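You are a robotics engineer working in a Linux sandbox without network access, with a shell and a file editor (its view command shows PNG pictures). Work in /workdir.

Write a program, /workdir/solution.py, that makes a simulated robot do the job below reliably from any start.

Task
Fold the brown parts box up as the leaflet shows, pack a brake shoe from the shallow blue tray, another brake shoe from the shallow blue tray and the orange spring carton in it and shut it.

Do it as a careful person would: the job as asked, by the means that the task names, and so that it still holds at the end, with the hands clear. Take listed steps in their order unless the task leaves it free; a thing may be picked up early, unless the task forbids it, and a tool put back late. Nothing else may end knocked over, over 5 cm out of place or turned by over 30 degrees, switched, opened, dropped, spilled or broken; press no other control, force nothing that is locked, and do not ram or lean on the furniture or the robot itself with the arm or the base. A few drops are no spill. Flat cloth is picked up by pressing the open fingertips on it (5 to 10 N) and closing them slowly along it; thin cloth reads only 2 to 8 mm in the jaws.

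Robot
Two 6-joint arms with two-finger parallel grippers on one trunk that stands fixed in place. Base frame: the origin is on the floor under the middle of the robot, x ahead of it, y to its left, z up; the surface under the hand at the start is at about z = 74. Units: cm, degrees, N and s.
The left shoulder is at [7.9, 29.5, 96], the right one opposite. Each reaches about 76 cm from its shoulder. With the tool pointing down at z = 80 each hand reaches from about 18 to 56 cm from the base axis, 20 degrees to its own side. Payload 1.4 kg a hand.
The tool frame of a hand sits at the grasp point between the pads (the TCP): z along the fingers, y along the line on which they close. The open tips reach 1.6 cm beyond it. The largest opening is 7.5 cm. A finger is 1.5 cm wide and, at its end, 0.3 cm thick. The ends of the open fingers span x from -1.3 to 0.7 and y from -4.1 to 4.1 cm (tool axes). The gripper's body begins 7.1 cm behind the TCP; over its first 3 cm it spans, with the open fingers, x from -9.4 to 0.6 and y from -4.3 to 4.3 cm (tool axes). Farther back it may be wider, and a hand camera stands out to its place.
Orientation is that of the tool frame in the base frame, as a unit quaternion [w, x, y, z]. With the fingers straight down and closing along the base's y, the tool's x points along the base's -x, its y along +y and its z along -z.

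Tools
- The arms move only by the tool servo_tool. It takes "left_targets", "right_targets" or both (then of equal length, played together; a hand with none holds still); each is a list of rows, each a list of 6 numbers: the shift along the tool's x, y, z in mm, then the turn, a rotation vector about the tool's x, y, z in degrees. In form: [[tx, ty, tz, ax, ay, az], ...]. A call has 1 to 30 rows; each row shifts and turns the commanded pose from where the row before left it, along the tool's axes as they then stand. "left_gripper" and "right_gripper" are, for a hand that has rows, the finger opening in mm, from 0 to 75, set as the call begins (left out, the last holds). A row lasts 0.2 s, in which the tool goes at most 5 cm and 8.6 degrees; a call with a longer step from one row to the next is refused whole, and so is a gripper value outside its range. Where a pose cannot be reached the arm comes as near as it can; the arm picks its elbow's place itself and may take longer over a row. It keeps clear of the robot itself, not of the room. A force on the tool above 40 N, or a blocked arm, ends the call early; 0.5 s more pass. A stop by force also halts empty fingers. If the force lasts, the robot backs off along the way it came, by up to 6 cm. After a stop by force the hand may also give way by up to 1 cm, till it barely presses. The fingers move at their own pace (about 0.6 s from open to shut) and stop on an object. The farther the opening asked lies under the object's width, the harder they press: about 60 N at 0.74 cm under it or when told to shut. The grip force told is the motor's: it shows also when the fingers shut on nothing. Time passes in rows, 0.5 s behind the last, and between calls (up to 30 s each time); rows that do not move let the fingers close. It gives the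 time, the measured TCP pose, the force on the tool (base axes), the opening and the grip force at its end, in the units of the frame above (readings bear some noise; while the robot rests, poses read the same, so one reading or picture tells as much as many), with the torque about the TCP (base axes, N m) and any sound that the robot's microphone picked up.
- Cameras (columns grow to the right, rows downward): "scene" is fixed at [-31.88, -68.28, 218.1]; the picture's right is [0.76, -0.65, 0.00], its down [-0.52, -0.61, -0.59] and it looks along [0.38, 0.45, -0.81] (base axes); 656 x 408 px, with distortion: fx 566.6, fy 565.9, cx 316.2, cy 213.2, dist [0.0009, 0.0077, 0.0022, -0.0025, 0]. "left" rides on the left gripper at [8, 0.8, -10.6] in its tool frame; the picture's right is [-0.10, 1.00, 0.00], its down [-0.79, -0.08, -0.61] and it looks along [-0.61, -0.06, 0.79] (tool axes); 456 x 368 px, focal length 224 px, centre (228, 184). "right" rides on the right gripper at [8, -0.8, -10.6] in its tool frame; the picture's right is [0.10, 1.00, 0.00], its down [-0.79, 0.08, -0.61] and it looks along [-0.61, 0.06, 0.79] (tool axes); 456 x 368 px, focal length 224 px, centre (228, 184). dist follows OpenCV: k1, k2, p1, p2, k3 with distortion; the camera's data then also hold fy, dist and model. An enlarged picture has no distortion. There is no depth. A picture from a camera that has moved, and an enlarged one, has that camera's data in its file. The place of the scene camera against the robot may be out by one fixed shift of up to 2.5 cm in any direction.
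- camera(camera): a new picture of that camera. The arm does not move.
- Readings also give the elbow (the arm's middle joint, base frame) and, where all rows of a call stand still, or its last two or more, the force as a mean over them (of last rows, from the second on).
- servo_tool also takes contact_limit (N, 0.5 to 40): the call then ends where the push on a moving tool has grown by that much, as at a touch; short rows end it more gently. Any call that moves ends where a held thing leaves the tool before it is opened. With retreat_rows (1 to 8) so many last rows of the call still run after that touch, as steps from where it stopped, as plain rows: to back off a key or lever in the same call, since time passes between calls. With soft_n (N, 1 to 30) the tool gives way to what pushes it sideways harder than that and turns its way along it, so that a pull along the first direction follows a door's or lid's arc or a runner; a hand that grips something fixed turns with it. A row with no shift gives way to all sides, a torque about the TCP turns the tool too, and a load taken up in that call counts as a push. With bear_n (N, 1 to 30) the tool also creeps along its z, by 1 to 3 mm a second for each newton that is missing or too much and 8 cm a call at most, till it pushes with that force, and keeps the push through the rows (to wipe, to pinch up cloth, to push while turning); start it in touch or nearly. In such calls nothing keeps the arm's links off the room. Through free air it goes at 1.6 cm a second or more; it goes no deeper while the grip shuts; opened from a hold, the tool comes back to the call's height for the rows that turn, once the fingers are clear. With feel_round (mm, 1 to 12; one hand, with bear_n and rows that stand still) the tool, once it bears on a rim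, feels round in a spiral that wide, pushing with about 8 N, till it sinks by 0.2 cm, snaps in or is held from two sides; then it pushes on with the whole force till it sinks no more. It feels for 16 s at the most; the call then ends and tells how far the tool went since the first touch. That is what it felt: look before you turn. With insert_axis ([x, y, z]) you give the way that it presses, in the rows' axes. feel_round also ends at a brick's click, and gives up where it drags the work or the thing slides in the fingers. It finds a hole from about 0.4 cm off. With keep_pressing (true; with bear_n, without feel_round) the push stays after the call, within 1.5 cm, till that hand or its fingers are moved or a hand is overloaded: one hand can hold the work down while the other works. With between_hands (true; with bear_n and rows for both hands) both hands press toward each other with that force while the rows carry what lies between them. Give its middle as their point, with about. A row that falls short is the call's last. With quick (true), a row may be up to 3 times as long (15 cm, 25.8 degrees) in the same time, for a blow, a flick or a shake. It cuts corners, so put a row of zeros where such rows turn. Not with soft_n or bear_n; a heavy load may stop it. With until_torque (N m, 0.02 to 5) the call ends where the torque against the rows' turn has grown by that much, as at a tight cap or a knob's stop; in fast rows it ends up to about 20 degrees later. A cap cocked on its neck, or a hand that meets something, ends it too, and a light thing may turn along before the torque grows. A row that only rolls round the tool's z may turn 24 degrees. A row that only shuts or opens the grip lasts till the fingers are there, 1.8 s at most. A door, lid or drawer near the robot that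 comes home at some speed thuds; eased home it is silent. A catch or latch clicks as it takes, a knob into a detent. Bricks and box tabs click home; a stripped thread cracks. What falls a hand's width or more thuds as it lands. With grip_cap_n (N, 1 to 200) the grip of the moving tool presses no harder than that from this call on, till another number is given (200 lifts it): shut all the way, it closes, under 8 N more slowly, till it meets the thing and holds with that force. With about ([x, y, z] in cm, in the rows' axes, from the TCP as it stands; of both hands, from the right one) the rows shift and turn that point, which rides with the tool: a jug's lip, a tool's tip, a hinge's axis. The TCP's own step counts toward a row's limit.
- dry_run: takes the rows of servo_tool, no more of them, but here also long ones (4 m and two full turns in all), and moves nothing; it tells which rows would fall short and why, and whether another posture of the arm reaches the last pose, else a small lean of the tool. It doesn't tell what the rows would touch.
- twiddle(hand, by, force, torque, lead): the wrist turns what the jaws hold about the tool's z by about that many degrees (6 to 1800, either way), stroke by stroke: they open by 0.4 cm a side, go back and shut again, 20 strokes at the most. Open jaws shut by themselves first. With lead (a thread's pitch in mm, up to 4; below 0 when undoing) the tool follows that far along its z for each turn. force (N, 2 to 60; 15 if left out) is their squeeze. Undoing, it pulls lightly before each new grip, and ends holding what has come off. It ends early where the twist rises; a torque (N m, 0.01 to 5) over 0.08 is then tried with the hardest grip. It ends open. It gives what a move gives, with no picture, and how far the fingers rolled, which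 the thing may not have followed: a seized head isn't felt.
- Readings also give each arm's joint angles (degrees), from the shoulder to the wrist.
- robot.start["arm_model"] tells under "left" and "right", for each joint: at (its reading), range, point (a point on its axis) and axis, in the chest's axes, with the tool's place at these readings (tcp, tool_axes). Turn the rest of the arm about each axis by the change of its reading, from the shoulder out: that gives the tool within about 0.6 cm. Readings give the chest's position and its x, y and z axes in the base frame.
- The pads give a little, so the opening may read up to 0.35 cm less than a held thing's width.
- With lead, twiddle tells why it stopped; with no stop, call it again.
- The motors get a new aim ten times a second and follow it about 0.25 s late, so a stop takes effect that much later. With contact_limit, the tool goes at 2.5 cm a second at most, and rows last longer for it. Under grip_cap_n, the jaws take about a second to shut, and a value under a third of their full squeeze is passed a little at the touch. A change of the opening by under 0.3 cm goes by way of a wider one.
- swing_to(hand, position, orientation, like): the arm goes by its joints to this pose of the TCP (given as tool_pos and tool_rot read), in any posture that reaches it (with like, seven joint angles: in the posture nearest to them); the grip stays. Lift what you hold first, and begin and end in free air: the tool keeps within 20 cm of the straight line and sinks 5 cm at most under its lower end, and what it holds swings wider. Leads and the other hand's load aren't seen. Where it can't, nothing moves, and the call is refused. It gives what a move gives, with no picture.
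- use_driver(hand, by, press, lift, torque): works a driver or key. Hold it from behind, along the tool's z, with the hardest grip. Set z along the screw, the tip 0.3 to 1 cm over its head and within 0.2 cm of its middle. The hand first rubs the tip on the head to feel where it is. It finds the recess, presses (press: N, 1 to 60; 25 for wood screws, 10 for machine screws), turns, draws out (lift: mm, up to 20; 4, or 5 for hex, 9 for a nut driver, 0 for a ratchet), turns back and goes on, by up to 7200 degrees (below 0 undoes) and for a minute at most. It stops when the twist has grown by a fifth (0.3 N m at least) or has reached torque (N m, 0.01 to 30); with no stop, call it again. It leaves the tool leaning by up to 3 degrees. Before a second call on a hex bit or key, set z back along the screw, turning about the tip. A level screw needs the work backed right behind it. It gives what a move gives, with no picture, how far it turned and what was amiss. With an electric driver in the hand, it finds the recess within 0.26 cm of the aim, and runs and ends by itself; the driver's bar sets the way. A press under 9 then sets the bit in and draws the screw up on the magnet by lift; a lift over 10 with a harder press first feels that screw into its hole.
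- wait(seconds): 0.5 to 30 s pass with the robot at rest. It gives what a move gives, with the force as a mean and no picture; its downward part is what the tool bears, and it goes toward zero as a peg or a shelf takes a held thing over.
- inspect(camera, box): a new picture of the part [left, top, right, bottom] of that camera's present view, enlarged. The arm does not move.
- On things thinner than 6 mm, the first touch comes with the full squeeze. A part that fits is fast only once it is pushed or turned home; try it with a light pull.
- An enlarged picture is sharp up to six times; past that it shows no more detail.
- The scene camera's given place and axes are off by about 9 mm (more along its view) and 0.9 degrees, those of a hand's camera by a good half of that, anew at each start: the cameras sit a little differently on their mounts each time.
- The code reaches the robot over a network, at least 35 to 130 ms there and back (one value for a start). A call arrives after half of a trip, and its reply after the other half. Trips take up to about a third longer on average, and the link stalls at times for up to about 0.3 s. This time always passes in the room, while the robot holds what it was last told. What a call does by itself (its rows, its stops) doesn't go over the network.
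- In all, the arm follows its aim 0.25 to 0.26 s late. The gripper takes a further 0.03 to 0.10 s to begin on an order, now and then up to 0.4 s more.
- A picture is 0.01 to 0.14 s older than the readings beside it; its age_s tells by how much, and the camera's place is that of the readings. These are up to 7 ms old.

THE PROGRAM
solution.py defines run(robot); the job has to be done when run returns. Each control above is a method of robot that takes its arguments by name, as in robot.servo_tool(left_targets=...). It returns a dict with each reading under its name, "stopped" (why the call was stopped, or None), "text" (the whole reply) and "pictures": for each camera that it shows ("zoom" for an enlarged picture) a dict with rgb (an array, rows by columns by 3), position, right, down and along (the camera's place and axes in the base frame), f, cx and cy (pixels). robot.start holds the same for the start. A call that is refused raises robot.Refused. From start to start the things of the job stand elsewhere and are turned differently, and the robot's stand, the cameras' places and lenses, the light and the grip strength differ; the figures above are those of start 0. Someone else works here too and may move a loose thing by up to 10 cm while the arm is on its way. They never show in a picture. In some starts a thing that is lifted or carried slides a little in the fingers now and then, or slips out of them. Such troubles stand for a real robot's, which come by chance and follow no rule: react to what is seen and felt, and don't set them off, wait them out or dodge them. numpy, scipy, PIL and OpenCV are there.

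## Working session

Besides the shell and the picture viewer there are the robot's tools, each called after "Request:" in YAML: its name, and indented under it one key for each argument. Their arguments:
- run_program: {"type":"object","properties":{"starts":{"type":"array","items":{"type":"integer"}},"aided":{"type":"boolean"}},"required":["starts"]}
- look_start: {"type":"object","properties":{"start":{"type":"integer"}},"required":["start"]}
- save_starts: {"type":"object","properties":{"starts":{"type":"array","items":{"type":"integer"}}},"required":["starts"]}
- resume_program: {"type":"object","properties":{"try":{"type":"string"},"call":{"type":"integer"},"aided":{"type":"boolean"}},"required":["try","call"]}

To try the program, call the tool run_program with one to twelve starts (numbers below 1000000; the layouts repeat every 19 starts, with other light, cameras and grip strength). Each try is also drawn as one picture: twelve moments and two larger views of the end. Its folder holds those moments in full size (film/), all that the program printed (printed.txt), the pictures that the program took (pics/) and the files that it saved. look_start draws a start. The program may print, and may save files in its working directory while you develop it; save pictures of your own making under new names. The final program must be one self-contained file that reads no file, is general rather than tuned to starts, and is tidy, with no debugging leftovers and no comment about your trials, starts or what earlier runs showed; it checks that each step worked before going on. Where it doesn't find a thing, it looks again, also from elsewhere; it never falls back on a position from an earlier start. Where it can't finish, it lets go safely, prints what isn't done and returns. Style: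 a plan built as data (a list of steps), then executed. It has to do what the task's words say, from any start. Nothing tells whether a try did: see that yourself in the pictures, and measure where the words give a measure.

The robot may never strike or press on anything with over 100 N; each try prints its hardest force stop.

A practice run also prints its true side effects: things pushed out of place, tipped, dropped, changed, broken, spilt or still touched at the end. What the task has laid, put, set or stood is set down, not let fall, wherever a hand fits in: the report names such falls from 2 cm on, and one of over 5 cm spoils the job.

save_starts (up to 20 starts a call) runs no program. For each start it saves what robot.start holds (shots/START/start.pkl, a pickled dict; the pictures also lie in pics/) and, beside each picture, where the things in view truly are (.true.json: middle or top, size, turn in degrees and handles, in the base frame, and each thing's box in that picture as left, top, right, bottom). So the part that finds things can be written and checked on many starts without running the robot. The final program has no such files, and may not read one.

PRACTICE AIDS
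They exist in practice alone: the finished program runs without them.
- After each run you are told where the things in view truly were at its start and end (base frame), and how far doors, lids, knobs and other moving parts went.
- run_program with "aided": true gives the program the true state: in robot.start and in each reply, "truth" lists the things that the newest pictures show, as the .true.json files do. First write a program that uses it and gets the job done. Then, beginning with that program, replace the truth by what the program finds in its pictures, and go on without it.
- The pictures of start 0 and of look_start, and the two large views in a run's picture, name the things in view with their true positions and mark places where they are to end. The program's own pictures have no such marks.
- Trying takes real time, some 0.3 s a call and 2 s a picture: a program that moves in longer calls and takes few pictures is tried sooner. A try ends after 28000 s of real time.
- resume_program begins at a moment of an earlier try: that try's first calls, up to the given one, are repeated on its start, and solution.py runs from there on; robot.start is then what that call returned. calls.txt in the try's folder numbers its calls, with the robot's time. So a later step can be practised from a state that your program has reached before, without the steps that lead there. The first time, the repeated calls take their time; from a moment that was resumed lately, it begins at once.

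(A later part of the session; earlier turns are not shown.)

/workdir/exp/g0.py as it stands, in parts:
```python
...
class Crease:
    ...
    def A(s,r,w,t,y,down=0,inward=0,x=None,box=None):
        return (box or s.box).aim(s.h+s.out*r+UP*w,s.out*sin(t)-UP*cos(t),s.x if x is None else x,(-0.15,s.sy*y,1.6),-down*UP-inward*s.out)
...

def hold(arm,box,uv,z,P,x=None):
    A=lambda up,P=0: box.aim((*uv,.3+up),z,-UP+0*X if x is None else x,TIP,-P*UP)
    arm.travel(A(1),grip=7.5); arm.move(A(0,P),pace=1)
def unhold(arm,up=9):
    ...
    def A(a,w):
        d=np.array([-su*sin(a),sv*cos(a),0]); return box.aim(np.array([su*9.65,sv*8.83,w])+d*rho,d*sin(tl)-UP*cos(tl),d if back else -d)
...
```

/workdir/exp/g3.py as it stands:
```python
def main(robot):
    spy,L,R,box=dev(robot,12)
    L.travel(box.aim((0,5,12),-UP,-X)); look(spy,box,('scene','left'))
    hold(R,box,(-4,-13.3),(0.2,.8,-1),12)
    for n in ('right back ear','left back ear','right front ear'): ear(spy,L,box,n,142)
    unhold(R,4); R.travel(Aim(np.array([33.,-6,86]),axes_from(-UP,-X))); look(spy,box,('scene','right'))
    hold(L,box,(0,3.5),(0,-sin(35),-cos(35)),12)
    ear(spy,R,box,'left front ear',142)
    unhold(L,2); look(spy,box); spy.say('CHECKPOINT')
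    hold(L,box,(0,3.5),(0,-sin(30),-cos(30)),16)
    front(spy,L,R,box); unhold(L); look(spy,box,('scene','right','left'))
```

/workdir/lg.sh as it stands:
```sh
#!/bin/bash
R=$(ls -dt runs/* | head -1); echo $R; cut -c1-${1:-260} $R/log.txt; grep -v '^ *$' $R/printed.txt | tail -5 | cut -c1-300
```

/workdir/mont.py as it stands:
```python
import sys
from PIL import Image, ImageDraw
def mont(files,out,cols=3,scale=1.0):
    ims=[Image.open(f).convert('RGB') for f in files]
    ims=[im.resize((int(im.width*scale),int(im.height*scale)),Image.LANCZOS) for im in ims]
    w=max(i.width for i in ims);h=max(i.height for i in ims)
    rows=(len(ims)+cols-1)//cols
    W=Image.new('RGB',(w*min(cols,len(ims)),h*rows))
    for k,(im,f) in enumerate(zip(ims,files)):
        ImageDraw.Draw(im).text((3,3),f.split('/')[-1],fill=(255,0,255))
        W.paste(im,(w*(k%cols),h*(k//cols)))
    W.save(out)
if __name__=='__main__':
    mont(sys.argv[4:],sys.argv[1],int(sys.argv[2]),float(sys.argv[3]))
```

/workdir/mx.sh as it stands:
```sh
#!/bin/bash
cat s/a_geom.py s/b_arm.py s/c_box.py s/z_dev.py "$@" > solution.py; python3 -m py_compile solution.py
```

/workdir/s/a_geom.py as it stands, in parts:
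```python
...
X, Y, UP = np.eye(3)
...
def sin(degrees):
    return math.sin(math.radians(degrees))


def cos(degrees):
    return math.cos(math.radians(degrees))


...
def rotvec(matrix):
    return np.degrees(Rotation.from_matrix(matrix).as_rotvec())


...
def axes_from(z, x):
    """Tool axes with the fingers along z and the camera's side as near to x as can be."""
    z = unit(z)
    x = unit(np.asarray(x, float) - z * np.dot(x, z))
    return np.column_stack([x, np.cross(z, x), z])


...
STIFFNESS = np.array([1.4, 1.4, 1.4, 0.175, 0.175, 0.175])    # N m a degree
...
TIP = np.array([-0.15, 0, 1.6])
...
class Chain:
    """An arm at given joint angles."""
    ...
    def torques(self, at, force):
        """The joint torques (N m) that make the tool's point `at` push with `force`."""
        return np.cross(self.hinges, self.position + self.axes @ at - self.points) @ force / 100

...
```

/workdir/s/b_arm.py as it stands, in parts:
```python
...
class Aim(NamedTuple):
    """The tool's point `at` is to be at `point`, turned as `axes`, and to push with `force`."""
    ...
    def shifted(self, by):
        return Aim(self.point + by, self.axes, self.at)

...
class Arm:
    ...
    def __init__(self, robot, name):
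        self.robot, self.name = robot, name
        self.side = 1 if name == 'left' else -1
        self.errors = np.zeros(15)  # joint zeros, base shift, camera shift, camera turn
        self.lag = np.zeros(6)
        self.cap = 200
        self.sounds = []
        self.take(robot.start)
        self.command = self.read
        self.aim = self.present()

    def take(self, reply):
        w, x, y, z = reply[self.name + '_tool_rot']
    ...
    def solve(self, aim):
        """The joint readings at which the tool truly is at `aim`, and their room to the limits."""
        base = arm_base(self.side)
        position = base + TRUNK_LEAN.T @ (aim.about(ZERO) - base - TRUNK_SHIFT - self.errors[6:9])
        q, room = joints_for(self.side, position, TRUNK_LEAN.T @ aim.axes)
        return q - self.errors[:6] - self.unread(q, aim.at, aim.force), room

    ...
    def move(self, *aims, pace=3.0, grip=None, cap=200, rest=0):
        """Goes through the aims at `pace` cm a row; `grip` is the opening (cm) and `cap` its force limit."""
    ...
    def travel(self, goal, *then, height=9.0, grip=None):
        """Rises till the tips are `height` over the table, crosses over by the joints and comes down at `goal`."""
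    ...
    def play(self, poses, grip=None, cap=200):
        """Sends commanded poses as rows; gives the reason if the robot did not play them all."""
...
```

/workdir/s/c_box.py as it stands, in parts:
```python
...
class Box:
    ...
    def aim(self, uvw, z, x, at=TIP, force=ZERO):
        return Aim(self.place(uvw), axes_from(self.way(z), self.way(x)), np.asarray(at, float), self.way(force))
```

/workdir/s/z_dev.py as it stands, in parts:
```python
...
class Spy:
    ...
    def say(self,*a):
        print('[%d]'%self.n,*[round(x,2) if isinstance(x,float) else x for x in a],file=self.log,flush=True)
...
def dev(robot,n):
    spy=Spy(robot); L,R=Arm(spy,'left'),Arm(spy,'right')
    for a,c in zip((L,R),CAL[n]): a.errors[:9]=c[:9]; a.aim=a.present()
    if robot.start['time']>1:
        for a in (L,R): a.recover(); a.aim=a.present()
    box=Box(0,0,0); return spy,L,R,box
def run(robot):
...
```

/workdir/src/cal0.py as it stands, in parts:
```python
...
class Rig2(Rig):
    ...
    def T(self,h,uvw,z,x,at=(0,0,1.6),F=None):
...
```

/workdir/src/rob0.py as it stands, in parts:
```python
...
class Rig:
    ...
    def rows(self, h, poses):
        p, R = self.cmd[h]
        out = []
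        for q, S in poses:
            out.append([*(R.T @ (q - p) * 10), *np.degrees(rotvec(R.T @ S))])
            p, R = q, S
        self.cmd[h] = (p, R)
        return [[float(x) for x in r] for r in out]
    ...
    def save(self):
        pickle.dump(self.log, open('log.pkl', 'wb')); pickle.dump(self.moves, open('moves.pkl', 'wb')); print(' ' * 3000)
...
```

Request:
resume_program:
  try: "036_start12"
  call: 85
  aided: true

```text
start 12: the program ran to its end; ended at 174 s after 8 calls; force stops 0; side effects: none; picture: runs/038_start12/film.png
truly, at the start (base frame, cm): brown parts box middle [33.1, 17.9, 74.1], turned -4.0 degrees; brake shoe middle [37.2, -21.4, 75.4], turned 109.0 degrees; brown parts box inside top [33.1, 18.1, 74.3], turned -4.0 degrees; brake shoe middle [46.3, -18.7, 75.4], turned 102.0 degrees; orange spring carton middle [55.4, -16.1, 75.4], turned 102.0 degrees; green t-shirt middle [35.5, -53.3, 79.3], its own corners (two of the hem, then the upper outer ends) [[42.1, -52.4, 74.6], [40.9, -49.8, 74.5], [44.2, -53.5, 74.5], [37.7, -42.7, 79.8]], the middle of its top edge [32.3, -49.6, 84.7], 11% lying open; brown parts box front wall middle [32.4, 6.2, 74.1], turned to -0.0 degrees (shut 90.0, open 0.0); large white tub middle [48.5, -54.0, 78.2], turned -90.0 degrees; brown parts box wall top middle [32.2, 3.3, 74.1], turned to -0.0 degrees (shut 90.0, open 0.0); brown parts box inner wall middle [32.0, 0.5, 74.1], turned to -0.0 degrees (shut 90.0, open 0.0); brown parts box left side middle [20.9, 18.7, 74.1], turned to 0.0 degrees (shut 90.0, open 0.0); brown parts box right front ear middle [44.5, 5.4, 74.1], turned to -0.0 degrees (shut 90.0, open 0.0); brown parts box right side middle [45.3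, 17.1, 74.1], turned to 0.0 degrees (shut 90.0, open 0.0); brown parts box back wall middle [33.9, 29.6, 74.1], turned to -0.0 degrees (shut 90.0, open 0.0); red t-shirt middle [59.3, -53.4, 79.3], its own corners (two of the hem, then the upper outer ends) [[58.4, -46.9, 74.6], [55.8, -48.1, 74.5], [59.5, -44.8, 74.5], [48.7, -51.3, 79.8]], the middle of its top edge [55.6, -56.7, 84.7], 11% lying open; brown parts box left back ear middle [21.7, 30.4, 74.1], turned to 0.0 degrees (shut 90.0, open 0.0)
truly, at the end (base frame, cm): brown parts box middle [40.1, 21.8, 74.2], turned 3.0 degrees; brake shoe middle [37.2, -21.4, 75.4], turned 109.0 degrees; brown parts box inside top [40.1, 22.0, 74.3], turned 3.0 degrees; brake shoe middle [46.3, -18.7, 75.4], turned 102.0 degrees; orange spring carton middle [55.4, -16.1, 75.4], turned 102.0 degrees; brown parts box left front ear middle [30.3, 9.6, 76.6], turned to -1.0 degrees (shut 90.0, open 0.0); brown parts box inner wall middle [41.0, 4.5, 75.0], turned to 20.0 degrees (shut 90.0, open 0.0); brown parts box left side middle [29.7, 21.3, 76.6], turned to 72.9 degrees (shut 90.0, open 0.0); brown parts box wall top middle [40.8, 7.2, 74.2], turned to -0.8 degrees (shut 90.0, open 0.0); brown parts box front wall middle [40.7, 10.1, 74.2], turned to -0.2 degrees (shut 90.0, open 0.0); green t-shirt middle [35.5, -53.3, 79.3], its own corners (two of the hem, then the upper outer ends) [[42.1, -52.4, 74.6], [40.9, -49.8, 74.5], [44.2, -53.5, 74.5], [37.7, -42.7, 79.8]], the middle of its top edge [32.3, -49.6, 84.7], 11% lying open; shallow blue tray middle [46.3, -18.7, 74.5], turned 106.0 degrees; brown parts box right front ear middle [51.1, 10.6, 76.6], turned to -0.7 degrees (shut 90.0, open 0.0); large white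 tub middle [48.5, -54.0, 78.2], turned -90.0 degrees; brown parts box right side middle [50.5, 22.3, 76.6], turned to 74.0 degrees (shut 90.0, open 0.0); brown parts box back wall middle [39.6, 33.5, 74.2], turned to 0.1 degrees (shut 90.0, open 0.0)
truly, parts that move: brown parts box front wall turns from 90 (shut) to 0 (open) degrees: -0 at the start, -0.2 to 0.3 on the way, -0.2 at the end; brown parts box wall top turns from 90 (shut) to 0 (open) degrees: -0 at the start, -0.8 to 6.8 on the way, -0.8 at the end; brown parts box inner wall turns from 90 (shut) to 0 (open) degrees: -0 at the start, -0 to 46.8 on the way, 20 at the end; brown parts box left side turns from 90 (shut) to 0 (open) degrees: 0 at the start, 0 to 136.7 on the way, 72.9 at the end; brown parts box right front ear turns from 90 (shut) to 0 (open) degrees: -0 at the start, -0.7 to -0 on the way, -0.7 at the end; brown parts box right side turns from 90 (shut) to 0 (open) degrees: 0 at the start, 0 to 74.4 on the way, 74 at the end; brown parts box back wall turns from 90 (shut) to 0 (open) degrees: -0 at the start, -0 to 0.2 on the way, 0.1 at the end; brown parts box left back ear turns from 90 (shut) to 0 (open) degrees: 0 at the start, -4.2 to 0.3 on the way, -1 at the end
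```

```bash
cd /workdir && ./lg.sh 420 | grep -v -e grip -e peak
```

```text
runs/038_start12
TROUBLE the left arm was halted: row 11 (row 11: the arm would meet the robot's body; short by 0.4 cm and 0.0 degrees) [('run', 406), ('main', 529), ('travel', 238), ('move', 224)]
```

```bash
cd /workdir && tail -9 runs/038_start12/calls.txt; sed -n 529p solution.py; ls runs/038_start12/pics | tail -3; python3 mont.py v/a.png 2 1 runs/038_start12/film/10_* runs/038_start12/film/11_*
```

```text
85 165.4 s camera
86 166.7 s servo_tool
87 167.5 s swing_to
88 168.7 s servo_tool
89 169.5 s swing_to
90 172.3 s servo_tool
91 173.2 s servo_tool
92 174.0 s swing_to
93 174.1 s camera
    L.travel(box.aim((0,5,12),-UP,-X)); look(spy,box,('scene','left'))
112_scene.png
120_scene.json
120_scene.png
```

View /workdir/v/a.png

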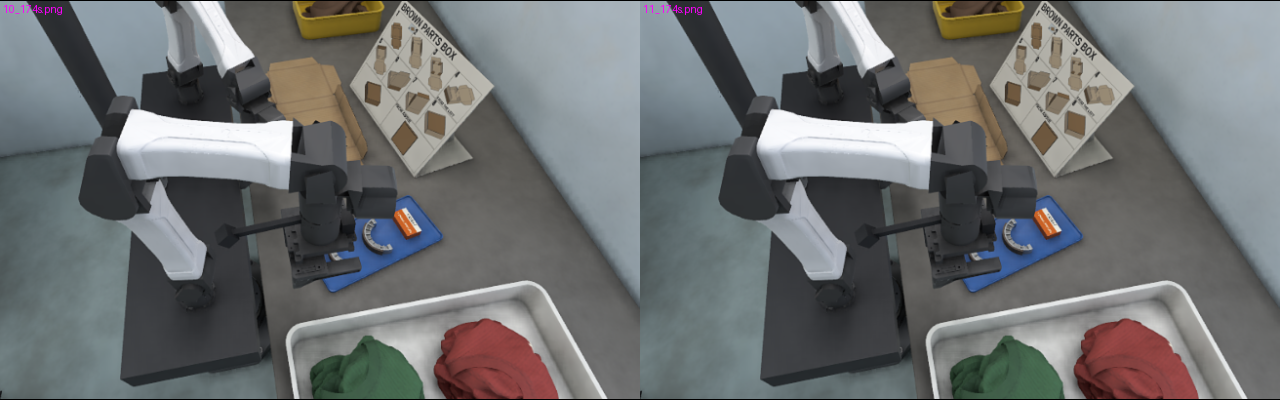

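```bash
cd /workdir && sed -i 's/    box=Box(0,0,0); return/    box=Box(0,0,0); spy.camera(camera="scene"); spy.sync(box); return/' s/z_dev.py && ./mx.sh exp/g0.py exp/g3.py
```

```text
(no output)
```

Request:
resume_program:
  try: "036_start12"
  call: 85
  aided: true

```text
start 12: the program ran to its end; ended at 226 s after 29 calls; force stops 0; side effects: kit box front is still touched; kit box roll is still touched; kit box inner is still touched; kit box right front ear is still touched; picture: runs/039_start12/film.png
truly, at the start (base frame, cm): brown parts box middle [33.1, 17.9, 74.1], turned -4.0 degrees; brake shoe middle [37.2, -21.4, 75.4], turned 109.0 degrees; brown parts box inside top [33.1, 18.1, 74.3], turned -4.0 degrees; brake shoe middle [46.3, -18.7, 75.4], turned 102.0 degrees; orange spring carton middle [55.4, -16.1, 75.4], turned 102.0 degrees; green t-shirt middle [35.5, -53.3, 79.3], its own corners (two of the hem, then the upper outer ends) [[42.1, -52.4, 74.6], [40.9, -49.8, 74.5], [44.2, -53.5, 74.5], [37.7, -42.7, 79.8]], the middle of its top edge [32.3, -49.6, 84.7], 11% lying open; brown parts box front wall middle [32.4, 6.2, 74.1], turned to -0.0 degrees (shut 90.0, open 0.0); large white tub middle [48.5, -54.0, 78.2], turned -90.0 degrees; brown parts box wall top middle [32.2, 3.3, 74.1], turned to -0.0 degrees (shut 90.0, open 0.0); brown parts box inner wall middle [32.0, 0.5, 74.1], turned to -0.0 degrees (shut 90.0, open 0.0); brown parts box left side middle [20.9, 18.7, 74.1], turned to 0.0 degrees (shut 90.0, open 0.0); brown parts box right front ear middle [44.5, 5.4, 74.1], turned to -0.0 degrees (shut 90.0, open 0.0); brown parts box right side middle [45.3, 17.1, 74.1], turned to 0.0 degrees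 (shut 90.0, open 0.0); brown parts box back wall middle [33.9, 29.6, 74.1], turned to -0.0 degrees (shut 90.0, open 0.0); red t-shirt middle [59.3, -53.4, 79.3], its own corners (two of the hem, then the upper outer ends) [[58.4, -46.9, 74.6], [55.8, -48.1, 74.5], [59.5, -44.8, 74.5], [48.7, -51.3, 79.8]], the middle of its top edge [55.6, -56.7, 84.7], 11% lying open; brown parts box left back ear middle [21.7, 30.4, 74.1], turned to 0.0 degrees (shut 90.0, open 0.0)
truly, at the end (base frame, cm): brown parts box middle [40.0, 21.9, 76.2], turned 4.0 degrees; brake shoe middle [37.2, -21.4, 75.4], turned 109.0 degrees; brown parts box inside top [39.9, 22.1, 76.3], turned 4.0 degrees; brake shoe middle [46.3, -18.7, 75.4], turned 102.0 degrees; orange spring carton middle [55.4, -16.1, 75.4], turned 102.0 degrees; brown parts box right front ear middle [48.8, 11.1, 78.9], turned to 31.7 degrees (shut 90.0, open 0.0); brown parts box wall top middle [41.0, 7.5, 74.7], turned to 2.3 degrees (shut 90.0, open 0.0); brown parts box front wall middle [40.8, 10.3, 75.3], turned to -11.0 degrees (shut 90.0, open 0.0); brown parts box inner wall middle [41.1, 4.7, 75.0], turned to 18.7 degrees (shut 90.0, open 0.0); brown parts box left front ear middle [30.2, 9.5, 77.6], turned to -1.1 degrees (shut 90.0, open 0.0); brown parts box right side middle [49.6, 22.5, 79.3], turned to 86.3 degrees (shut 90.0, open 0.0); brown parts box left side middle [29.5, 21.2, 78.0], turned to 72.7 degrees (shut 90.0, open 0.0); box leaflet middle [68.2, 20.9, 87.3], turned -79.0 degrees; brown parts box right back ear middle [46.2, 31.9, 79.6], turned to 74.1 degrees (shut 90.0, open 0.0); brown parts box left back ear middle [31.4, 31.0, 79.3], turned to 72.7 degrees (shut 90.0, open 0.0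); brown parts box back wall middle [39.2, 33.6, 76.4], turned to -1.9 degrees (shut 90.0, open 0.0)
truly, parts that move: brown parts box front wall turns from 90 (shut) to 0 (open) degrees: -0 at the start, -15.1 to 1.4 on the way, -11 at the end; brown parts box wall top turns from 90 (shut) to 0 (open) degrees: -0 at the start, -0.8 to 2.3 on the way, 2.3 at the end; brown parts box inner wall turns from 90 (shut) to 0 (open) degrees: -0 at the start, -0 to 20 on the way, 18.7 at the end; brown parts box left side turns from 90 (shut) to 0 (open) degrees: 0 at the start, 0 to 89.9 on the way, 72.7 at the end; brown parts box right front ear turns from 90 (shut) to 0 (open) degrees: -0 at the start, -1.9 to 32 on the way, 31.7 at the end; brown parts box right side turns from 90 (shut) to 0 (open) degrees: 0 at the start, 0 to 90.9 on the way, 86.3 at the end; brown parts box back wall turns from 90 (shut) to 0 (open) degrees: -0 at the start, -1.9 to 0.1 on the way, -1.9 at the end; brown parts box left back ear turns from 90 (shut) to 0 (open) degrees: 0 at the start, -1 to 72.7 on the way, 72.7 at the end
```

```bash
cd /workdir && ./lg.sh 420 | grep -v -e grip -e peak
```

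```text
runs/039_start12
[16]   -> [40.2, 21.8, 74.2] 3.0 t0 IW=19 RS=74 LS=73 rbe=74
[22]   -> [40.2, 21.9, 74.2] 3.0 t0 IW=19 RS=74 LS=73 rbe=74
TROUBLE the left arm was halted: row 7 (row 7: the arm would meet the other arm; short by 0.5 cm and 6.0 degrees) [('run', 406), ('main', 531), ('ear', 499), ('move', 224)]
```

```bash
cd /workdir && python3 - <<'E'
s=open('/workdir/exp/g0.py').read()
s=s.replace("def hold(arm,box,uv,z,P,x=None):","def hold(arm,box,uv,z,P,x=None,o=7.5):").replace("arm.travel(A(1),grip=7.5)","arm.travel(A(1),grip=o)")
open('/workdir/exp/g0.py','w').write(s)
s=open('/workdir/s/b_arm.py').read()
s=s.replace("""        self.command = self.read
        goal =""","""        self.command = self.read
        if not self.laden:
            self.play([self.command] * 2, grip=max(3.0, self.opening + 1))
        goal =""").replace("        self.cap = 200\n","        self.laden = False\n")
open('/workdir/s/b_arm.py','w').write(s)
E
sed -i 's/hold(R,box,(-4,-13.3),(0.2,.8,-1),12)/hold(R,box,(-7,-13.3),(0.2,.8,-1),8,o=1.5)/' exp/g3.py; ./mx.sh exp/g0.py exp/g3.py
```

```text
(no output)
```

Request:
resume_program:
  try: "036_start12"
  call: 85
  aided: true

```text
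start 12: the program ran to its end; ended at 229 s after 31 calls; force stops 0; side effects: kit box front is still touched; kit box roll is still touched; picture: runs/040_start12/film.png
truly, at the start (base frame, cm): brown parts box middle [33.1, 17.9, 74.1], turned -4.0 degrees; brake shoe middle [37.2, -21.4, 75.4], turned 109.0 degrees; brown parts box inside top [33.1, 18.1, 74.3], turned -4.0 degrees; brake shoe middle [46.3, -18.7, 75.4], turned 102.0 degrees; orange spring carton middle [55.4, -16.1, 75.4], turned 102.0 degrees; green t-shirt middle [35.5, -53.3, 79.3], its own corners (two of the hem, then the upper outer ends) [[42.1, -52.4, 74.6], [40.9, -49.8, 74.5], [44.2, -53.5, 74.5], [37.7, -42.7, 79.8]], the middle of its top edge [32.3, -49.6, 84.7], 11% lying open; brown parts box front wall middle [32.4, 6.2, 74.1], turned to -0.0 degrees (shut 90.0, open 0.0); large white tub middle [48.5, -54.0, 78.2], turned -90.0 degrees; brown parts box wall top middle [32.2, 3.3, 74.1], turned to -0.0 degrees (shut 90.0, open 0.0); brown parts box inner wall middle [32.0, 0.5, 74.1], turned to -0.0 degrees (shut 90.0, open 0.0); brown parts box left side middle [20.9, 18.7, 74.1], turned to 0.0 degrees (shut 90.0, open 0.0); brown parts box right front ear middle [44.5, 5.4, 74.1], turned to -0.0 degrees (shut 90.0, open 0.0); brown parts box right side middle [45.3, 17.1, 74.1], turned to 0.0 degrees (shut 90.0, open 0.0); brown parts box back wall middle [33.9, 29.6, 74.1], turned to -0.0 degrees (shut 90.0, open 0.0); red t-shirt middle [59.3, -53.4, 79.3], its own corners (two of the hem, then the upper outer ends) [[58.4, -46.9, 74.6], [55.8, -48.1, 74.5], [59.5, -44.8, 74.5], [48.7, -51.3, 79.8]], the middle of its top edge [55.6, -56.7, 84.7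], 11% lying open; brown parts box left back ear middle [21.7, 30.4, 74.1], turned to 0.0 degrees (shut 90.0, open 0.0)
truly, at the end (base frame, cm): brown parts box middle [40.6, 22.0, 74.2], turned 2.0 degrees; brake shoe middle [37.2, -21.4, 75.4], turned 109.0 degrees; brown parts box inside top [40.6, 22.2, 74.3], turned 2.0 degrees; brake shoe middle [46.3, -18.7, 75.4], turned 102.0 degrees; orange spring carton middle [55.4, -16.1, 75.4], turned 102.0 degrees; brown parts box left front ear middle [30.6, 9.9, 76.6], turned to -0.9 degrees (shut 90.0, open 0.0); brown parts box right front ear middle [50.5, 10.7, 76.8], turned to 16.8 degrees (shut 90.0, open 0.0); brown parts box wall top middle [41.1, 7.4, 74.2], turned to 1.3 degrees (shut 90.0, open 0.0); brown parts box inner wall middle [41.2, 4.8, 75.1], turned to 19.9 degrees (shut 90.0, open 0.0); brown parts box front wall middle [41.0, 10.3, 74.1], turned to -0.1 degrees (shut 90.0, open 0.0); brown parts box right side middle [50.9, 22.4, 76.6], turned to 75.0 degrees (shut 90.0, open 0.0); brown parts box left side middle [30.2, 21.7, 76.6], turned to 73.1 degrees (shut 90.0, open 0.0); brown parts box right back ear middle [48.0, 31.9, 77.3], turned to 74.2 degrees (shut 90.0, open 0.0); box leaflet middle [68.2, 20.9, 87.3], turned -79.0 degrees; brown parts box left back ear middle [32.5, 31.4, 77.4], turned to 72.5 degrees (shut 90.0, open 0.0); brown parts box back wall middle [40.2, 33.7, 74.2], turned to -0.1 degrees (shut 90.0, open 0.0)
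truly, parts that move: brown parts box front wall turns from 90 (shut) to 0 (open) degrees: -0 at the start, -2 to 1.3 on the way, -0.1 at the end; brown parts box wall top turns from 90 (shut) to 0 (open) degrees: -0 at the start, -0.8 to 1.7 on the way, 1.3 at the end; brown parts box inner wall turns from 90 (shut) to 0 (open) degrees: -0 at the start, -0 to 20 on the way, 19.9 at the end; brown parts box left side turns from 90 (shut) to 0 (open) degrees: 0 at the start, 0 to 73.1 on the way, 73.1 at the end; brown parts box right front ear turns from 90 (shut) to 0 (open) degrees: -0 at the start, -2.6 to 42.2 on the way, 16.8 at the end; brown parts box right side turns from 90 (shut) to 0 (open) degrees: 0 at the start, 0 to 91.4 on the way, 75 at the end; brown parts box back wall turns from 90 (shut) to 0 (open) degrees: -0 at the start, -1.7 to 0.5 on the way, -0.1 at the end; brown parts box left back ear turns from 90 (shut) to 0 (open) degrees: 0 at the start, -1 to 72.6 on the way, 72.5 at the end
```

```bash
cd /workdir && ./lg.sh 420 | grep -v -e grip -e peak
```

```text
runs/040_start12
[18]   -> [40.2, 22.0, 74.2] 3.0 t0 IW=20 RS=74 LS?=73 rbe=74
[24]   -> [40.4, 22.0, 74.2] 2.0 t0 IW=20 RS=74 LS?=73 lbe=73 rbe=74
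TROUBLE the left arm was halted: row 9 (row 9: the arm would meet the other arm; short by 0.5 cm and 7.0 degrees) [('run', 408), ('main', 533), ('ear', 501), ('move', 224)]
```

```bash
cd /workdir && ls runs/040_start12/film; python3 - <<'E'
from PIL import Image
im=Image.open('runs/040_start12/film.png'); print(im.size); w,h=im.size
im.crop((0,int(h*.58),w,h)).save('v/a.png')
E
```

```text
00_165s.png
01_165s.png
02_172s.png
03_175s.png
04_186s.png
05_197s.png
06_199s.png
07_212s.png
08_217s.png
09_229s.png
10_229s.png
11_229s.png
(1280, 1000)
```

View /workdir/v/a.png

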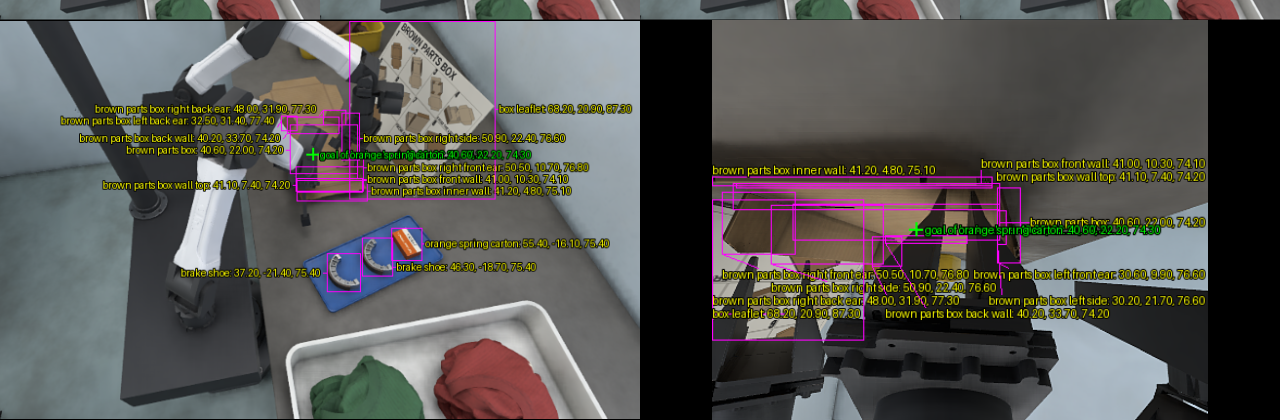

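```bash
cd /workdir && cat > exp/probe.py <<'E'
def cmdpose(arm,aim):
    q,room=arm.solve(aim)
    if room<0: return None
    c=Chain(arm.side,q+Chain(arm.side,q).torques(aim.at,aim.force)/STIFFNESS); return c.position,c.axes
def longrows(arm,aims):
    p,R=arm.command; rows=[]
    for a in aims:
        c=cmdpose(arm,a)
        if c is None: return None
        rows.append([float(v) for v in (*(R.T@(c[0]-p)*10),*rotvec(R.T@c[1]))]); p,R=c
    return rows
def probe(spy,A,aa,B,bb):
    """A goes first, then B"""
    ra,rb=longrows(A,aa),longrows(B,bb)
    if ra is None or rb is None: return ' -'
    z=[[0.]*6]
    t=spy.r.dry_run(**{A.name+'_targets':ra+z*len(rb),B.name+'_targets':z*len(ra)+rb})['text']
    import re
    m=re.search(r'fall short: row (\d+) \((.{0,40})',t)
    return ' .' if not m else '%d%s'%(int(m.group(1))-len(ra),'o' if 'other' in m.group(2) else 'b' if 'body' in m.group(2) else '?')
E
cat > exp/g4.py <<'E'
def main(robot):
    spy,L,R,box=dev(robot,12)
    L.travel(box.aim((9,5,12),-UP,-Y)); R.travel(Aim(np.array([33.,-10,86]),axes_from(-UP,-X-Y)))
    def A(a):
        d=np.array([-sin(a),-cos(a),0]); return box.aim(np.array([9.65,-8.83,2.7])+d*4.6,-UP,d)
    sweep=[A(a) for a in range(0,150,20)]
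    for z in ((.2,.8,-1),(.6,.6,-1),(.1,.5,-1),(.4,.4,-1),(0,.2,-1)):
        spy.say(z)
        for v in (-11,-13.5,-16,-18.5):
            spy.say(v,*[probe(spy,R,[box.aim((u,v,.3),z,-UP,TIP,-8*UP)],L,sweep) for u in (-8.5,-6,-3.5,-1)])
E
./mx.sh exp/g0.py exp/probe.py exp/g4.py
```

```text
(no output)
```

Request:
resume_program:
  try: "036_start12"
  call: 85
  aided: true

```text
start 12: the program ran to its end; ended at 190 s after 89 calls; force stops 0; side effects: none; picture: runs/041_start12/film.png
truly, at the start (base frame, cm): brown parts box middle [33.1, 17.9, 74.1], turned -4.0 degrees; brake shoe middle [37.2, -21.4, 75.4], turned 109.0 degrees; brown parts box inside top [33.1, 18.1, 74.3], turned -4.0 degrees; brake shoe middle [46.3, -18.7, 75.4], turned 102.0 degrees; orange spring carton middle [55.4, -16.1, 75.4], turned 102.0 degrees; green t-shirt middle [35.5, -53.3, 79.3], its own corners (two of the hem, then the upper outer ends) [[42.1, -52.4, 74.6], [40.9, -49.8, 74.5], [44.2, -53.5, 74.5], [37.7, -42.7, 79.8]], the middle of its top edge [32.3, -49.6, 84.7], 11% lying open; brown parts box front wall middle [32.4, 6.2, 74.1], turned to -0.0 degrees (shut 90.0, open 0.0); large white tub middle [48.5, -54.0, 78.2], turned -90.0 degrees; brown parts box wall top middle [32.2, 3.3, 74.1], turned to -0.0 degrees (shut 90.0, open 0.0); brown parts box inner wall middle [32.0, 0.5, 74.1], turned to -0.0 degrees (shut 90.0, open 0.0); brown parts box left side middle [20.9, 18.7, 74.1], turned to 0.0 degrees (shut 90.0, open 0.0); brown parts box right front ear middle [44.5, 5.4, 74.1], turned to -0.0 degrees (shut 90.0, open 0.0); brown parts box right side middle [45.3, 17.1, 74.1], turned to 0.0 degrees (shut 90.0, open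 0.0); brown parts box back wall middle [33.9, 29.6, 74.1], turned to -0.0 degrees (shut 90.0, open 0.0); red t-shirt middle [59.3, -53.4, 79.3], its own corners (two of the hem, then the upper outer ends) [[58.4, -46.9, 74.6], [55.8, -48.1, 74.5], [59.5, -44.8, 74.5], [48.7, -51.3, 79.8]], the middle of its top edge [55.6, -56.7, 84.7], 11% lying open; brown parts box left back ear middle [21.7, 30.4, 74.1], turned to 0.0 degrees (shut 90.0, open 0.0)
truly, at the end (base frame, cm): brown parts box middle [40.1, 21.8, 74.2], turned 3.0 degrees; brake shoe middle [37.2, -21.4, 75.4], turned 109.0 degrees; brake shoe middle [46.3, -18.7, 75.4], turned 102.0 degrees; orange spring carton middle [55.4, -16.1, 75.4], turned 102.0 degrees; brown parts box right side middle [50.5, 22.3, 76.6], turned to 74.0 degrees (shut 90.0, open 0.0); brown parts box back wall middle [39.6, 33.5, 74.2], turned to 0.1 degrees (shut 90.0, open 0.0); brown parts box right front ear middle [51.1, 10.6, 76.6], turned to -0.7 degrees (shut 90.0, open 0.0); box leaflet middle [68.2, 20.9, 87.3], turned -79.0 degrees; shallow blue tray middle [46.3, -18.7, 74.5], turned 106.0 degrees; brown parts box inner wall middle [41.0, 4.5, 75.0], turned to 20.0 degrees (shut 90.0, open 0.0); brown parts box left front ear middle [30.3, 9.6, 76.6], turned to -1.0 degrees (shut 90.0, open 0.0); brown parts box right lid wing middle [50.2, 45.6, 74.2], turned to 0.1 degrees (shut 90.0, open 0.0); brown parts box left side middle [29.7, 21.3, 76.6], turned to 72.9 degrees (shut 90.0, open 0.0); brown parts box wall top middle [40.8, 7.2, 74.2], turned to -0.8 degrees (shut 90.0, open 0.0); brown parts box front wall middle [40.7, 10.1, 74.2], turned to -0.2 degrees (shut 90.0, open 0.0); brown parts box left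 back ear middle [29.1, 33.0, 76.6], turned to -1.0 degrees (shut 90.0, open 0.0)
truly, parts that move: brown parts box front wall turns from 90 (shut) to 0 (open) degrees: -0 at the start, -0.2 to -0 on the way, -0.2 at the end; brown parts box wall top turns from 90 (shut) to 0 (open) degrees: -0 at the start, -0.8 to -0 on the way, -0.8 at the end; brown parts box inner wall turns from 90 (shut) to 0 (open) degrees: -0 at the start, -0 to 20 on the way, 20 at the end; brown parts box left side turns from 90 (shut) to 0 (open) degrees: 0 at the start, 0 to 72.9 on the way, 72.9 at the end; brown parts box right front ear turns from 90 (shut) to 0 (open) degrees: -0 at the start, -0.7 to -0 on the way, -0.7 at the end; brown parts box right side turns from 90 (shut) to 0 (open) degrees: 0 at the start, 0 to 74 on the way, 74 at the end; brown parts box back wall turns from 90 (shut) to 0 (open) degrees: -0 at the start, -0 to 0.1 on the way, 0.1 at the end; brown parts box left back ear turns from 90 (shut) to 0 (open) degrees: 0 at the start, -1 to 0 on the way, -1 at the end
```

```bash
cd /workdir && ./lg.sh 420
```

```text
runs/041_start12
[9] (0.2, 0.8, -1)
[9] -11  .  .  .  .
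[9] -13.5  .  .  .  .
[9] -16  .  .  .  .
[9] -18.5  .  .  .  .
[9] (0.6, 0.6, -1)
[9] -11  .  .  .  .
[9] -13.5  .  .  .  .
[9] -16  .  .  .  .
[9] -18.5  .  .  .  .
[9] (0.1, 0.5, -1)
[9] -11  .  .  .  .
[9] -13.5  .  .  .  .
[9] -16  .  .  .  .
[9] -18.5  .  .  .  .
[9] (0.4, 0.4, -1)
[9] -11  .  .  .  .
[9] -13.5  .  .  .  .
[9] -16  .  .  .  .
[9] -18.5  .  .  .  .
[9] (0, 0.2, -1)
[9] -11  .  .  .  .
[9] -13.5  .  .  .  .
[9] -16  .  .  .  .
[9] -18.5  .  .  .  .
```

```bash
cd /workdir && python3 - <<'E'
s=open('/workdir/exp/probe.py').read()
s=s.replace("    import re\n","    import re\n    open('raw.txt','a').write(t.replace('\\n',' | ')+'\\n')\n")
s=s.replace("m=re.search(r'fall short: row (\\d+) \\((.{0,40})',t)","m=re.search(r'short.*?rows? (\\d+)(.{0,70})',t,re.S)")
open('/workdir/exp/probe.py','w').write(s)
s=open('/workdir/exp/g4.py').read()
s+='''    for z,u,v in (((.2,.8,-1),-7,-13.3),((.2,.8,-1),-7,-16),((.2,.8,-1),-7,-18.5),((.6,.6,-1),-7,-13.3),((.6,.6,-1),-8.5,-13.3),((.1,.5,-1),-8.5,-13.3),((.2,.8,-1),-8.5,-13.3)):
        R.move(box.aim((u,v,2.5),z,-UP),grip=0); R.move(box.aim((u,v,1.5),z,-UP))
        spy.say(z,u,v,spy.r.dry_run(left_targets=longrows(L,[a.shifted(UP*3) for a in sweep]))['text'][:200])
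'''
open('/workdir/exp/g4.py','w').write(s)
E
./mx.sh exp/g0.py exp/probe.py exp/g4.py
```

```text
(no output)
```

Request:
resume_program:
  try: "036_start12"
  call: 85
  aided: true

```text
start 12: the program ran to its end; ended at 211 s after 110 calls; force stops 0; side effects: none; picture: runs/042_start12/film.png
truly, at the start (base frame, cm): brown parts box middle [33.1, 17.9, 74.1], turned -4.0 degrees; brake shoe middle [37.2, -21.4, 75.4], turned 109.0 degrees; brown parts box inside top [33.1, 18.1, 74.3], turned -4.0 degrees; brake shoe middle [46.3, -18.7, 75.4], turned 102.0 degrees; orange spring carton middle [55.4, -16.1, 75.4], turned 102.0 degrees; green t-shirt middle [35.5, -53.3, 79.3], its own corners (two of the hem, then the upper outer ends) [[42.1, -52.4, 74.6], [40.9, -49.8, 74.5], [44.2, -53.5, 74.5], [37.7, -42.7, 79.8]], the middle of its top edge [32.3, -49.6, 84.7], 11% lying open; brown parts box front wall middle [32.4, 6.2, 74.1], turned to -0.0 degrees (shut 90.0, open 0.0); large white tub middle [48.5, -54.0, 78.2], turned -90.0 degrees; brown parts box wall top middle [32.2, 3.3, 74.1], turned to -0.0 degrees (shut 90.0, open 0.0); brown parts box inner wall middle [32.0, 0.5, 74.1], turned to -0.0 degrees (shut 90.0, open 0.0); brown parts box left side middle [20.9, 18.7, 74.1], turned to 0.0 degrees (shut 90.0, open 0.0); brown parts box right front ear middle [44.5, 5.4, 74.1], turned to -0.0 degrees (shut 90.0, open 0.0); brown parts box right side middle [45.3, 17.1, 74.1], turned to 0.0 degrees (shut 90.0, open 0.0); brown parts box back wall middle [33.9, 29.6, 74.1], turned to -0.0 degrees (shut 90.0, open 0.0); red t-shirt middle [59.3, -53.4, 79.3], its own corners (two of the hem, then the upper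 outer ends) [[58.4, -46.9, 74.6], [55.8, -48.1, 74.5], [59.5, -44.8, 74.5], [48.7, -51.3, 79.8]], the middle of its top edge [55.6, -56.7, 84.7], 11% lying open; brown parts box left back ear middle [21.7, 30.4, 74.1], turned to 0.0 degrees (shut 90.0, open 0.0)
truly, at the end (base frame, cm): brown parts box middle [40.1, 21.8, 74.1], turned 3.0 degrees; brake shoe middle [37.2, -21.4, 75.4], turned 109.0 degrees; brown parts box inside top [40.1, 21.9, 74.3], turned 3.0 degrees; brake shoe middle [46.3, -18.7, 75.4], turned 102.0 degrees; orange spring carton middle [55.4, -16.1, 75.4], turned 102.0 degrees; brown parts box left front ear middle [30.0, 9.5, 76.5], turned to -1.4 degrees (shut 90.0, open 0.0); brown parts box wall top middle [40.8, 7.2, 74.2], turned to -1.4 degrees (shut 90.0, open 0.0); brown parts box front wall middle [40.7, 10.1, 74.2], turned to 0.2 degrees (shut 90.0, open 0.0); brown parts box inner wall middle [41.0, 4.4, 74.7], turned to 14.6 degrees (shut 90.0, open 0.0); brown parts box right side middle [50.5, 22.3, 76.6], turned to 74.0 degrees (shut 90.0, open 0.0); brown parts box right back ear middle [49.9, 33.9, 76.6], turned to -0.8 degrees (shut 90.0, open 0.0); brown parts box back wall middle [39.6, 33.5, 74.1], turned to -0.0 degrees (shut 90.0, open 0.0); brown parts box right front ear middle [51.1, 10.5, 76.6], turned to -0.7 degrees (shut 90.0, open 0.0); box leaflet middle [68.2, 20.9, 87.3], turned -79.0 degrees; brown parts box right lid wing middle [50.2, 45.6, 74.2], turned to 0.1 degrees (shut 90.0, open 0.0); brown parts box lid middle [39.0, 44.7, 74.1], turned to 0.0 degrees (shut 90.0, open 0.0)
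truly, parts that move: brown parts box front wall turns from 90 (shut) to 0 (open) degrees: -0 at the start, -0.2 to 0.2 on the way, 0.2 at the end; brown parts box wall top turns from 90 (shut) to 0 (open) degrees: -0 at the start, -1.4 to -0 on the way, -1.4 at the end; brown parts box inner wall turns from 90 (shut) to 0 (open) degrees: -0 at the start, -0 to 20 on the way, 14.6 at the end; brown parts box left side turns from 90 (shut) to 0 (open) degrees: 0 at the start, 0 to 72.9 on the way, 68.4 at the end; brown parts box right front ear turns from 90 (shut) to 0 (open) degrees: -0 at the start, -0.7 to -0 on the way, -0.7 at the end; brown parts box right side turns from 90 (shut) to 0 (open) degrees: 0 at the start, 0 to 74 on the way, 74 at the end; brown parts box back wall turns from 90 (shut) to 0 (open) degrees: -0 at the start, -0 to 0.1 on the way, -0 at the end; brown parts box left back ear turns from 90 (shut) to 0 (open) degrees: 0 at the start, -1 to 0 on the way, -1 at the end
```

```bash
cd /workdir && ./lg.sh 300 | tr '\n' '|'; cut -c1-250 $(ls -dt runs/* | head -1)/raw.txt | sort | uniq -c | sort -rn | head -3
```

```text
runs/042_start12|[9] (0.2, 0.8, -1)|[9] -11 5o 4o 4o 3o|[9] -13.5  . 4o 3o 3o|[9] -16  .  . 3o 2o|[9] -18.5  .  . 4o 2o|[9] (0.6, 0.6, -1)|[9] -11  .  . 5o 4o|[9] -13.5  .  . 4o 4o|[9] -16  .  .  . 3o|[9] -18.5  .  .  . 4o|[9] (0.1, 0.5, -1)|[9] -11 5o 4o 4o 3o|[9] -13.5 4o 4o 4o 3o|[9] -16 4o 4o 3o 2o|[9] -18.5 4o 3o 3o 2o|[9] (0.4, 0.4, -1)|[9] -11  . 5o 4o 4o|[9] -13.5  . 5o 4o 4o|[9] -16  . 4o 4o 3o|[9] -18.5  .  . 3o 3o|[9] (0, 0.2, -1)|[9] -11 6o 5o 1o 1o|[9] -13.5 5o 4o 1o 1o|[9] -16 5o 4o 4o 1o|[9] -18.5 4o 4o 3o 2o|[11] (0.2, 0.8, -1) -7 -13.3 every row is in reach|[13] (0.2, 0.8, -1) -7 -16 every row is in reach|[15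] (0.2, 0.8, -1) -7 -18.5 every row is in reach|[17] (0.6, 0.6, -1) -7 -13.3 every row is in reach|[19] (0.6, 0.6, -1) -8.5 -13.3 every row is in reach|[21] (0.1, 0.5, -1) -8.5 -13.3 left hand would fall short: row 5, 6, 7, 8 (row 5: the arm would meet the other arm; short by 1.7 cm and 21.0 degrees; another posture of the arm reaches the last pose)|[23] (0.2, 0.8, -1) -8.5 -13.3 every row is in reach|     20 every row is in reach
      3 left hand would fall short: row 5, 6, 7, 8, 9 (row 5: the arm would meet the other arm; short by 1.5 cm and 18.0 degrees; another posture of the arm reaches the last pose)
      3 left hand would fall short: row 5, 6, 7, 8, 9 (row 5: the arm would meet the other arm; short by 0.9 cm and 12.0 degrees; another posture of the arm reaches the last pose)
```

```bash
cd /workdir; sed -i 's/hold(R,box,(-7,-13.3),(0.2,.8,-1),8,o=1.5)/hold(R,box,(-7.3,-14.7),(0.3,.78,-1),7,o=0)/' exp/g3.py; ./mx.sh exp/g0.py exp/g3.py
```

```text
(no output)
```

Request:
resume_program:
  try: "036_start12"
  call: 85
  aided: true

```text
start 12: the program ran to its end; ended at 280 s after 53 calls; force stops 1, the hardest at 40 N; side effects: none; picture: runs/043_start12/film.png
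truly, at the start (base frame, cm): brown parts box middle [33.1, 17.9, 74.1], turned -4.0 degrees; brake shoe middle [37.2, -21.4, 75.4], turned 109.0 degrees; brown parts box inside top [33.1, 18.1, 74.3], turned -4.0 degrees; brake shoe middle [46.3, -18.7, 75.4], turned 102.0 degrees; orange spring carton middle [55.4, -16.1, 75.4], turned 102.0 degrees; green t-shirt middle [35.5, -53.3, 79.3], its own corners (two of the hem, then the upper outer ends) [[42.1, -52.4, 74.6], [40.9, -49.8, 74.5], [44.2, -53.5, 74.5], [37.7, -42.7, 79.8]], the middle of its top edge [32.3, -49.6, 84.7], 11% lying open; brown parts box front wall middle [32.4, 6.2, 74.1], turned to -0.0 degrees (shut 90.0, open 0.0); large white tub middle [48.5, -54.0, 78.2], turned -90.0 degrees; brown parts box wall top middle [32.2, 3.3, 74.1], turned to -0.0 degrees (shut 90.0, open 0.0); brown parts box inner wall middle [32.0, 0.5, 74.1], turned to -0.0 degrees (shut 90.0, open 0.0); brown parts box left side middle [20.9, 18.7, 74.1], turned to 0.0 degrees (shut 90.0, open 0.0); brown parts box right front ear middle [44.5, 5.4, 74.1], turned to -0.0 degrees (shut 90.0, open 0.0); brown parts box right side middle [45.3, 17.1, 74.1], turned to 0.0 degrees (shut 90.0, open 0.0); brown parts box back wall middle [33.9, 29.6, 74.1], turned to -0.0 degrees (shut 90.0, open 0.0); red t-shirt middle [59.3, -53.4, 79.3], its own corners (two of the hem, then the upper outer ends) [[58.4, -46.9, 74.6], [55.8, -48.1, 74.5], [59.5, -44.8, 74.5], [48.7, -51.3, 79.8]], the middle of its top edge [55.6, -56.7, 84.7], 11% lying open; brown parts box left back ear middle [21.7, 30.4, 74.1], turned to 0.0 degrees (shut 90.0, open 0.0)
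truly, at the end (base frame, cm): brown parts box middle [40.8, 22.7, 74.2], turned 3.0 degrees; brake shoe middle [37.2, -21.4, 75.4], turned 109.0 degrees; brown parts box inside top [40.8, 22.8, 74.3], turned 3.0 degrees; brake shoe middle [46.3, -18.7, 75.4], turned 102.0 degrees; orange spring carton middle [55.4, -16.1, 75.4], turned 102.0 degrees; brown parts box inner wall middle [41.8, 5.4, 75.1], turned to 20.3 degrees (shut 90.0, open 0.0); brown parts box back wall middle [40.2, 34.4, 74.1], turned to -0.0 degrees (shut 90.0, open 0.0); brown parts box left back ear middle [32.5, 31.9, 77.4], turned to 72.3 degrees (shut 90.0, open 0.0); brown parts box wall top middle [41.6, 8.1, 74.2], turned to 1.0 degrees (shut 90.0, open 0.0); brown parts box right back ear middle [48.0, 32.7, 77.3], turned to 73.7 degrees (shut 90.0, open 0.0); brown parts box left side middle [30.4, 22.1, 76.6], turned to 72.5 degrees (shut 90.0, open 0.0); brown parts box right side middle [51.1, 23.2, 76.6], turned to 74.2 degrees (shut 90.0, open 0.0); brown parts box front wall middle [41.5, 11.0, 74.1], turned to -0.0 degrees (shut 90.0, open 0.0); brown parts box right front ear middle [49.0, 13.4, 77.4], turned to 72.3 degrees (shut 90.0, open 0.0); brown parts box left front ear middle [33.6, 12.5, 77.4], turned to 71.4 degrees (shut 90.0, open 0.0); brown parts box lid middle [39.6, 45.6, 74.1], turned to 0.0 degrees (shut 90.0, open 0.0)
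truly, parts that move: brown parts box front wall turns from 90 (shut) to 0 (open) degrees: -0 at the start, -4.7 to 4.6 on the way, -0 at the end; brown parts box wall top turns from 90 (shut) to 0 (open) degrees: -0 at the start, -1.6 to 3.4 on the way, 1 at the end; brown parts box inner wall turns from 90 (shut) to 0 (open) degrees: -0 at the start, -0 to 24.3 on the way, 20.3 at the end; brown parts box left side turns from 90 (shut) to 0 (open) degrees: 0 at the start, 0 to 88 on the way, 72.5 at the end; brown parts box right front ear turns from 90 (shut) to 0 (open) degrees: -0 at the start, -1.9 to 140.2 on the way, 72.3 at the end; brown parts box right side turns from 90 (shut) to 0 (open) degrees: 0 at the start, 0 to 91.7 on the way, 74.2 at the end; brown parts box back wall turns from 90 (shut) to 0 (open) degrees: -0 at the start, -1.4 to 1.2 on the way, -0 at the end; brown parts box left back ear turns from 90 (shut) to 0 (open) degrees: 0 at the start, -1 to 72.6 on the way, 72.3 at the end
```

```bash
cd /workdir && ./lg.sh 420 | grep -v -e 'back ear grip' -e peak
```

```text
runs/043_start12
[18]   -> [40.3, 22.0, 74.2] 3.0 t0 IW=14 RS=74 LS?=73 rbe=74
[24]   -> [40.4, 22.0, 74.2] 3.0 t0 IW=15 RS=74 LS?=73 lbe=73 rbe=74
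[26] right front ear grip 0.22 [40.6, 22.0, 74.3] 3.0 t1 IW=15 rfe=-2 RS=88 LS?=73 lbe=73 rbe=74
[30]   -> [40.6, 22.0, 74.2] 3.0 t0 IW=15 rfe=73 RS=74 LS?=73 lbe=73 rbe=74
[38] left front ear grip 0.23 [40.5, 22.0, 74.1] 2.0 t0 IW=15 rfe=72 RS=74 LS=83 lbe?=72 rbe=74 lfe=33
[42]   -> [40.7, 21.8, 74.1] 3.0 t0 IW=15 rfe=72 RS=74 LS=72 lbe=72 rbe=74 lfe=72
[44] CHECKPOINT
TROUBLE the right arm was halted: stopped in row 6 (right hand): the force on the tool passed its limit at 40 N (the readings are from after the stop); the commanded pose is now the measured one [('run', 408), ('main', 539), ('front', 516), ('move', 224)]
```

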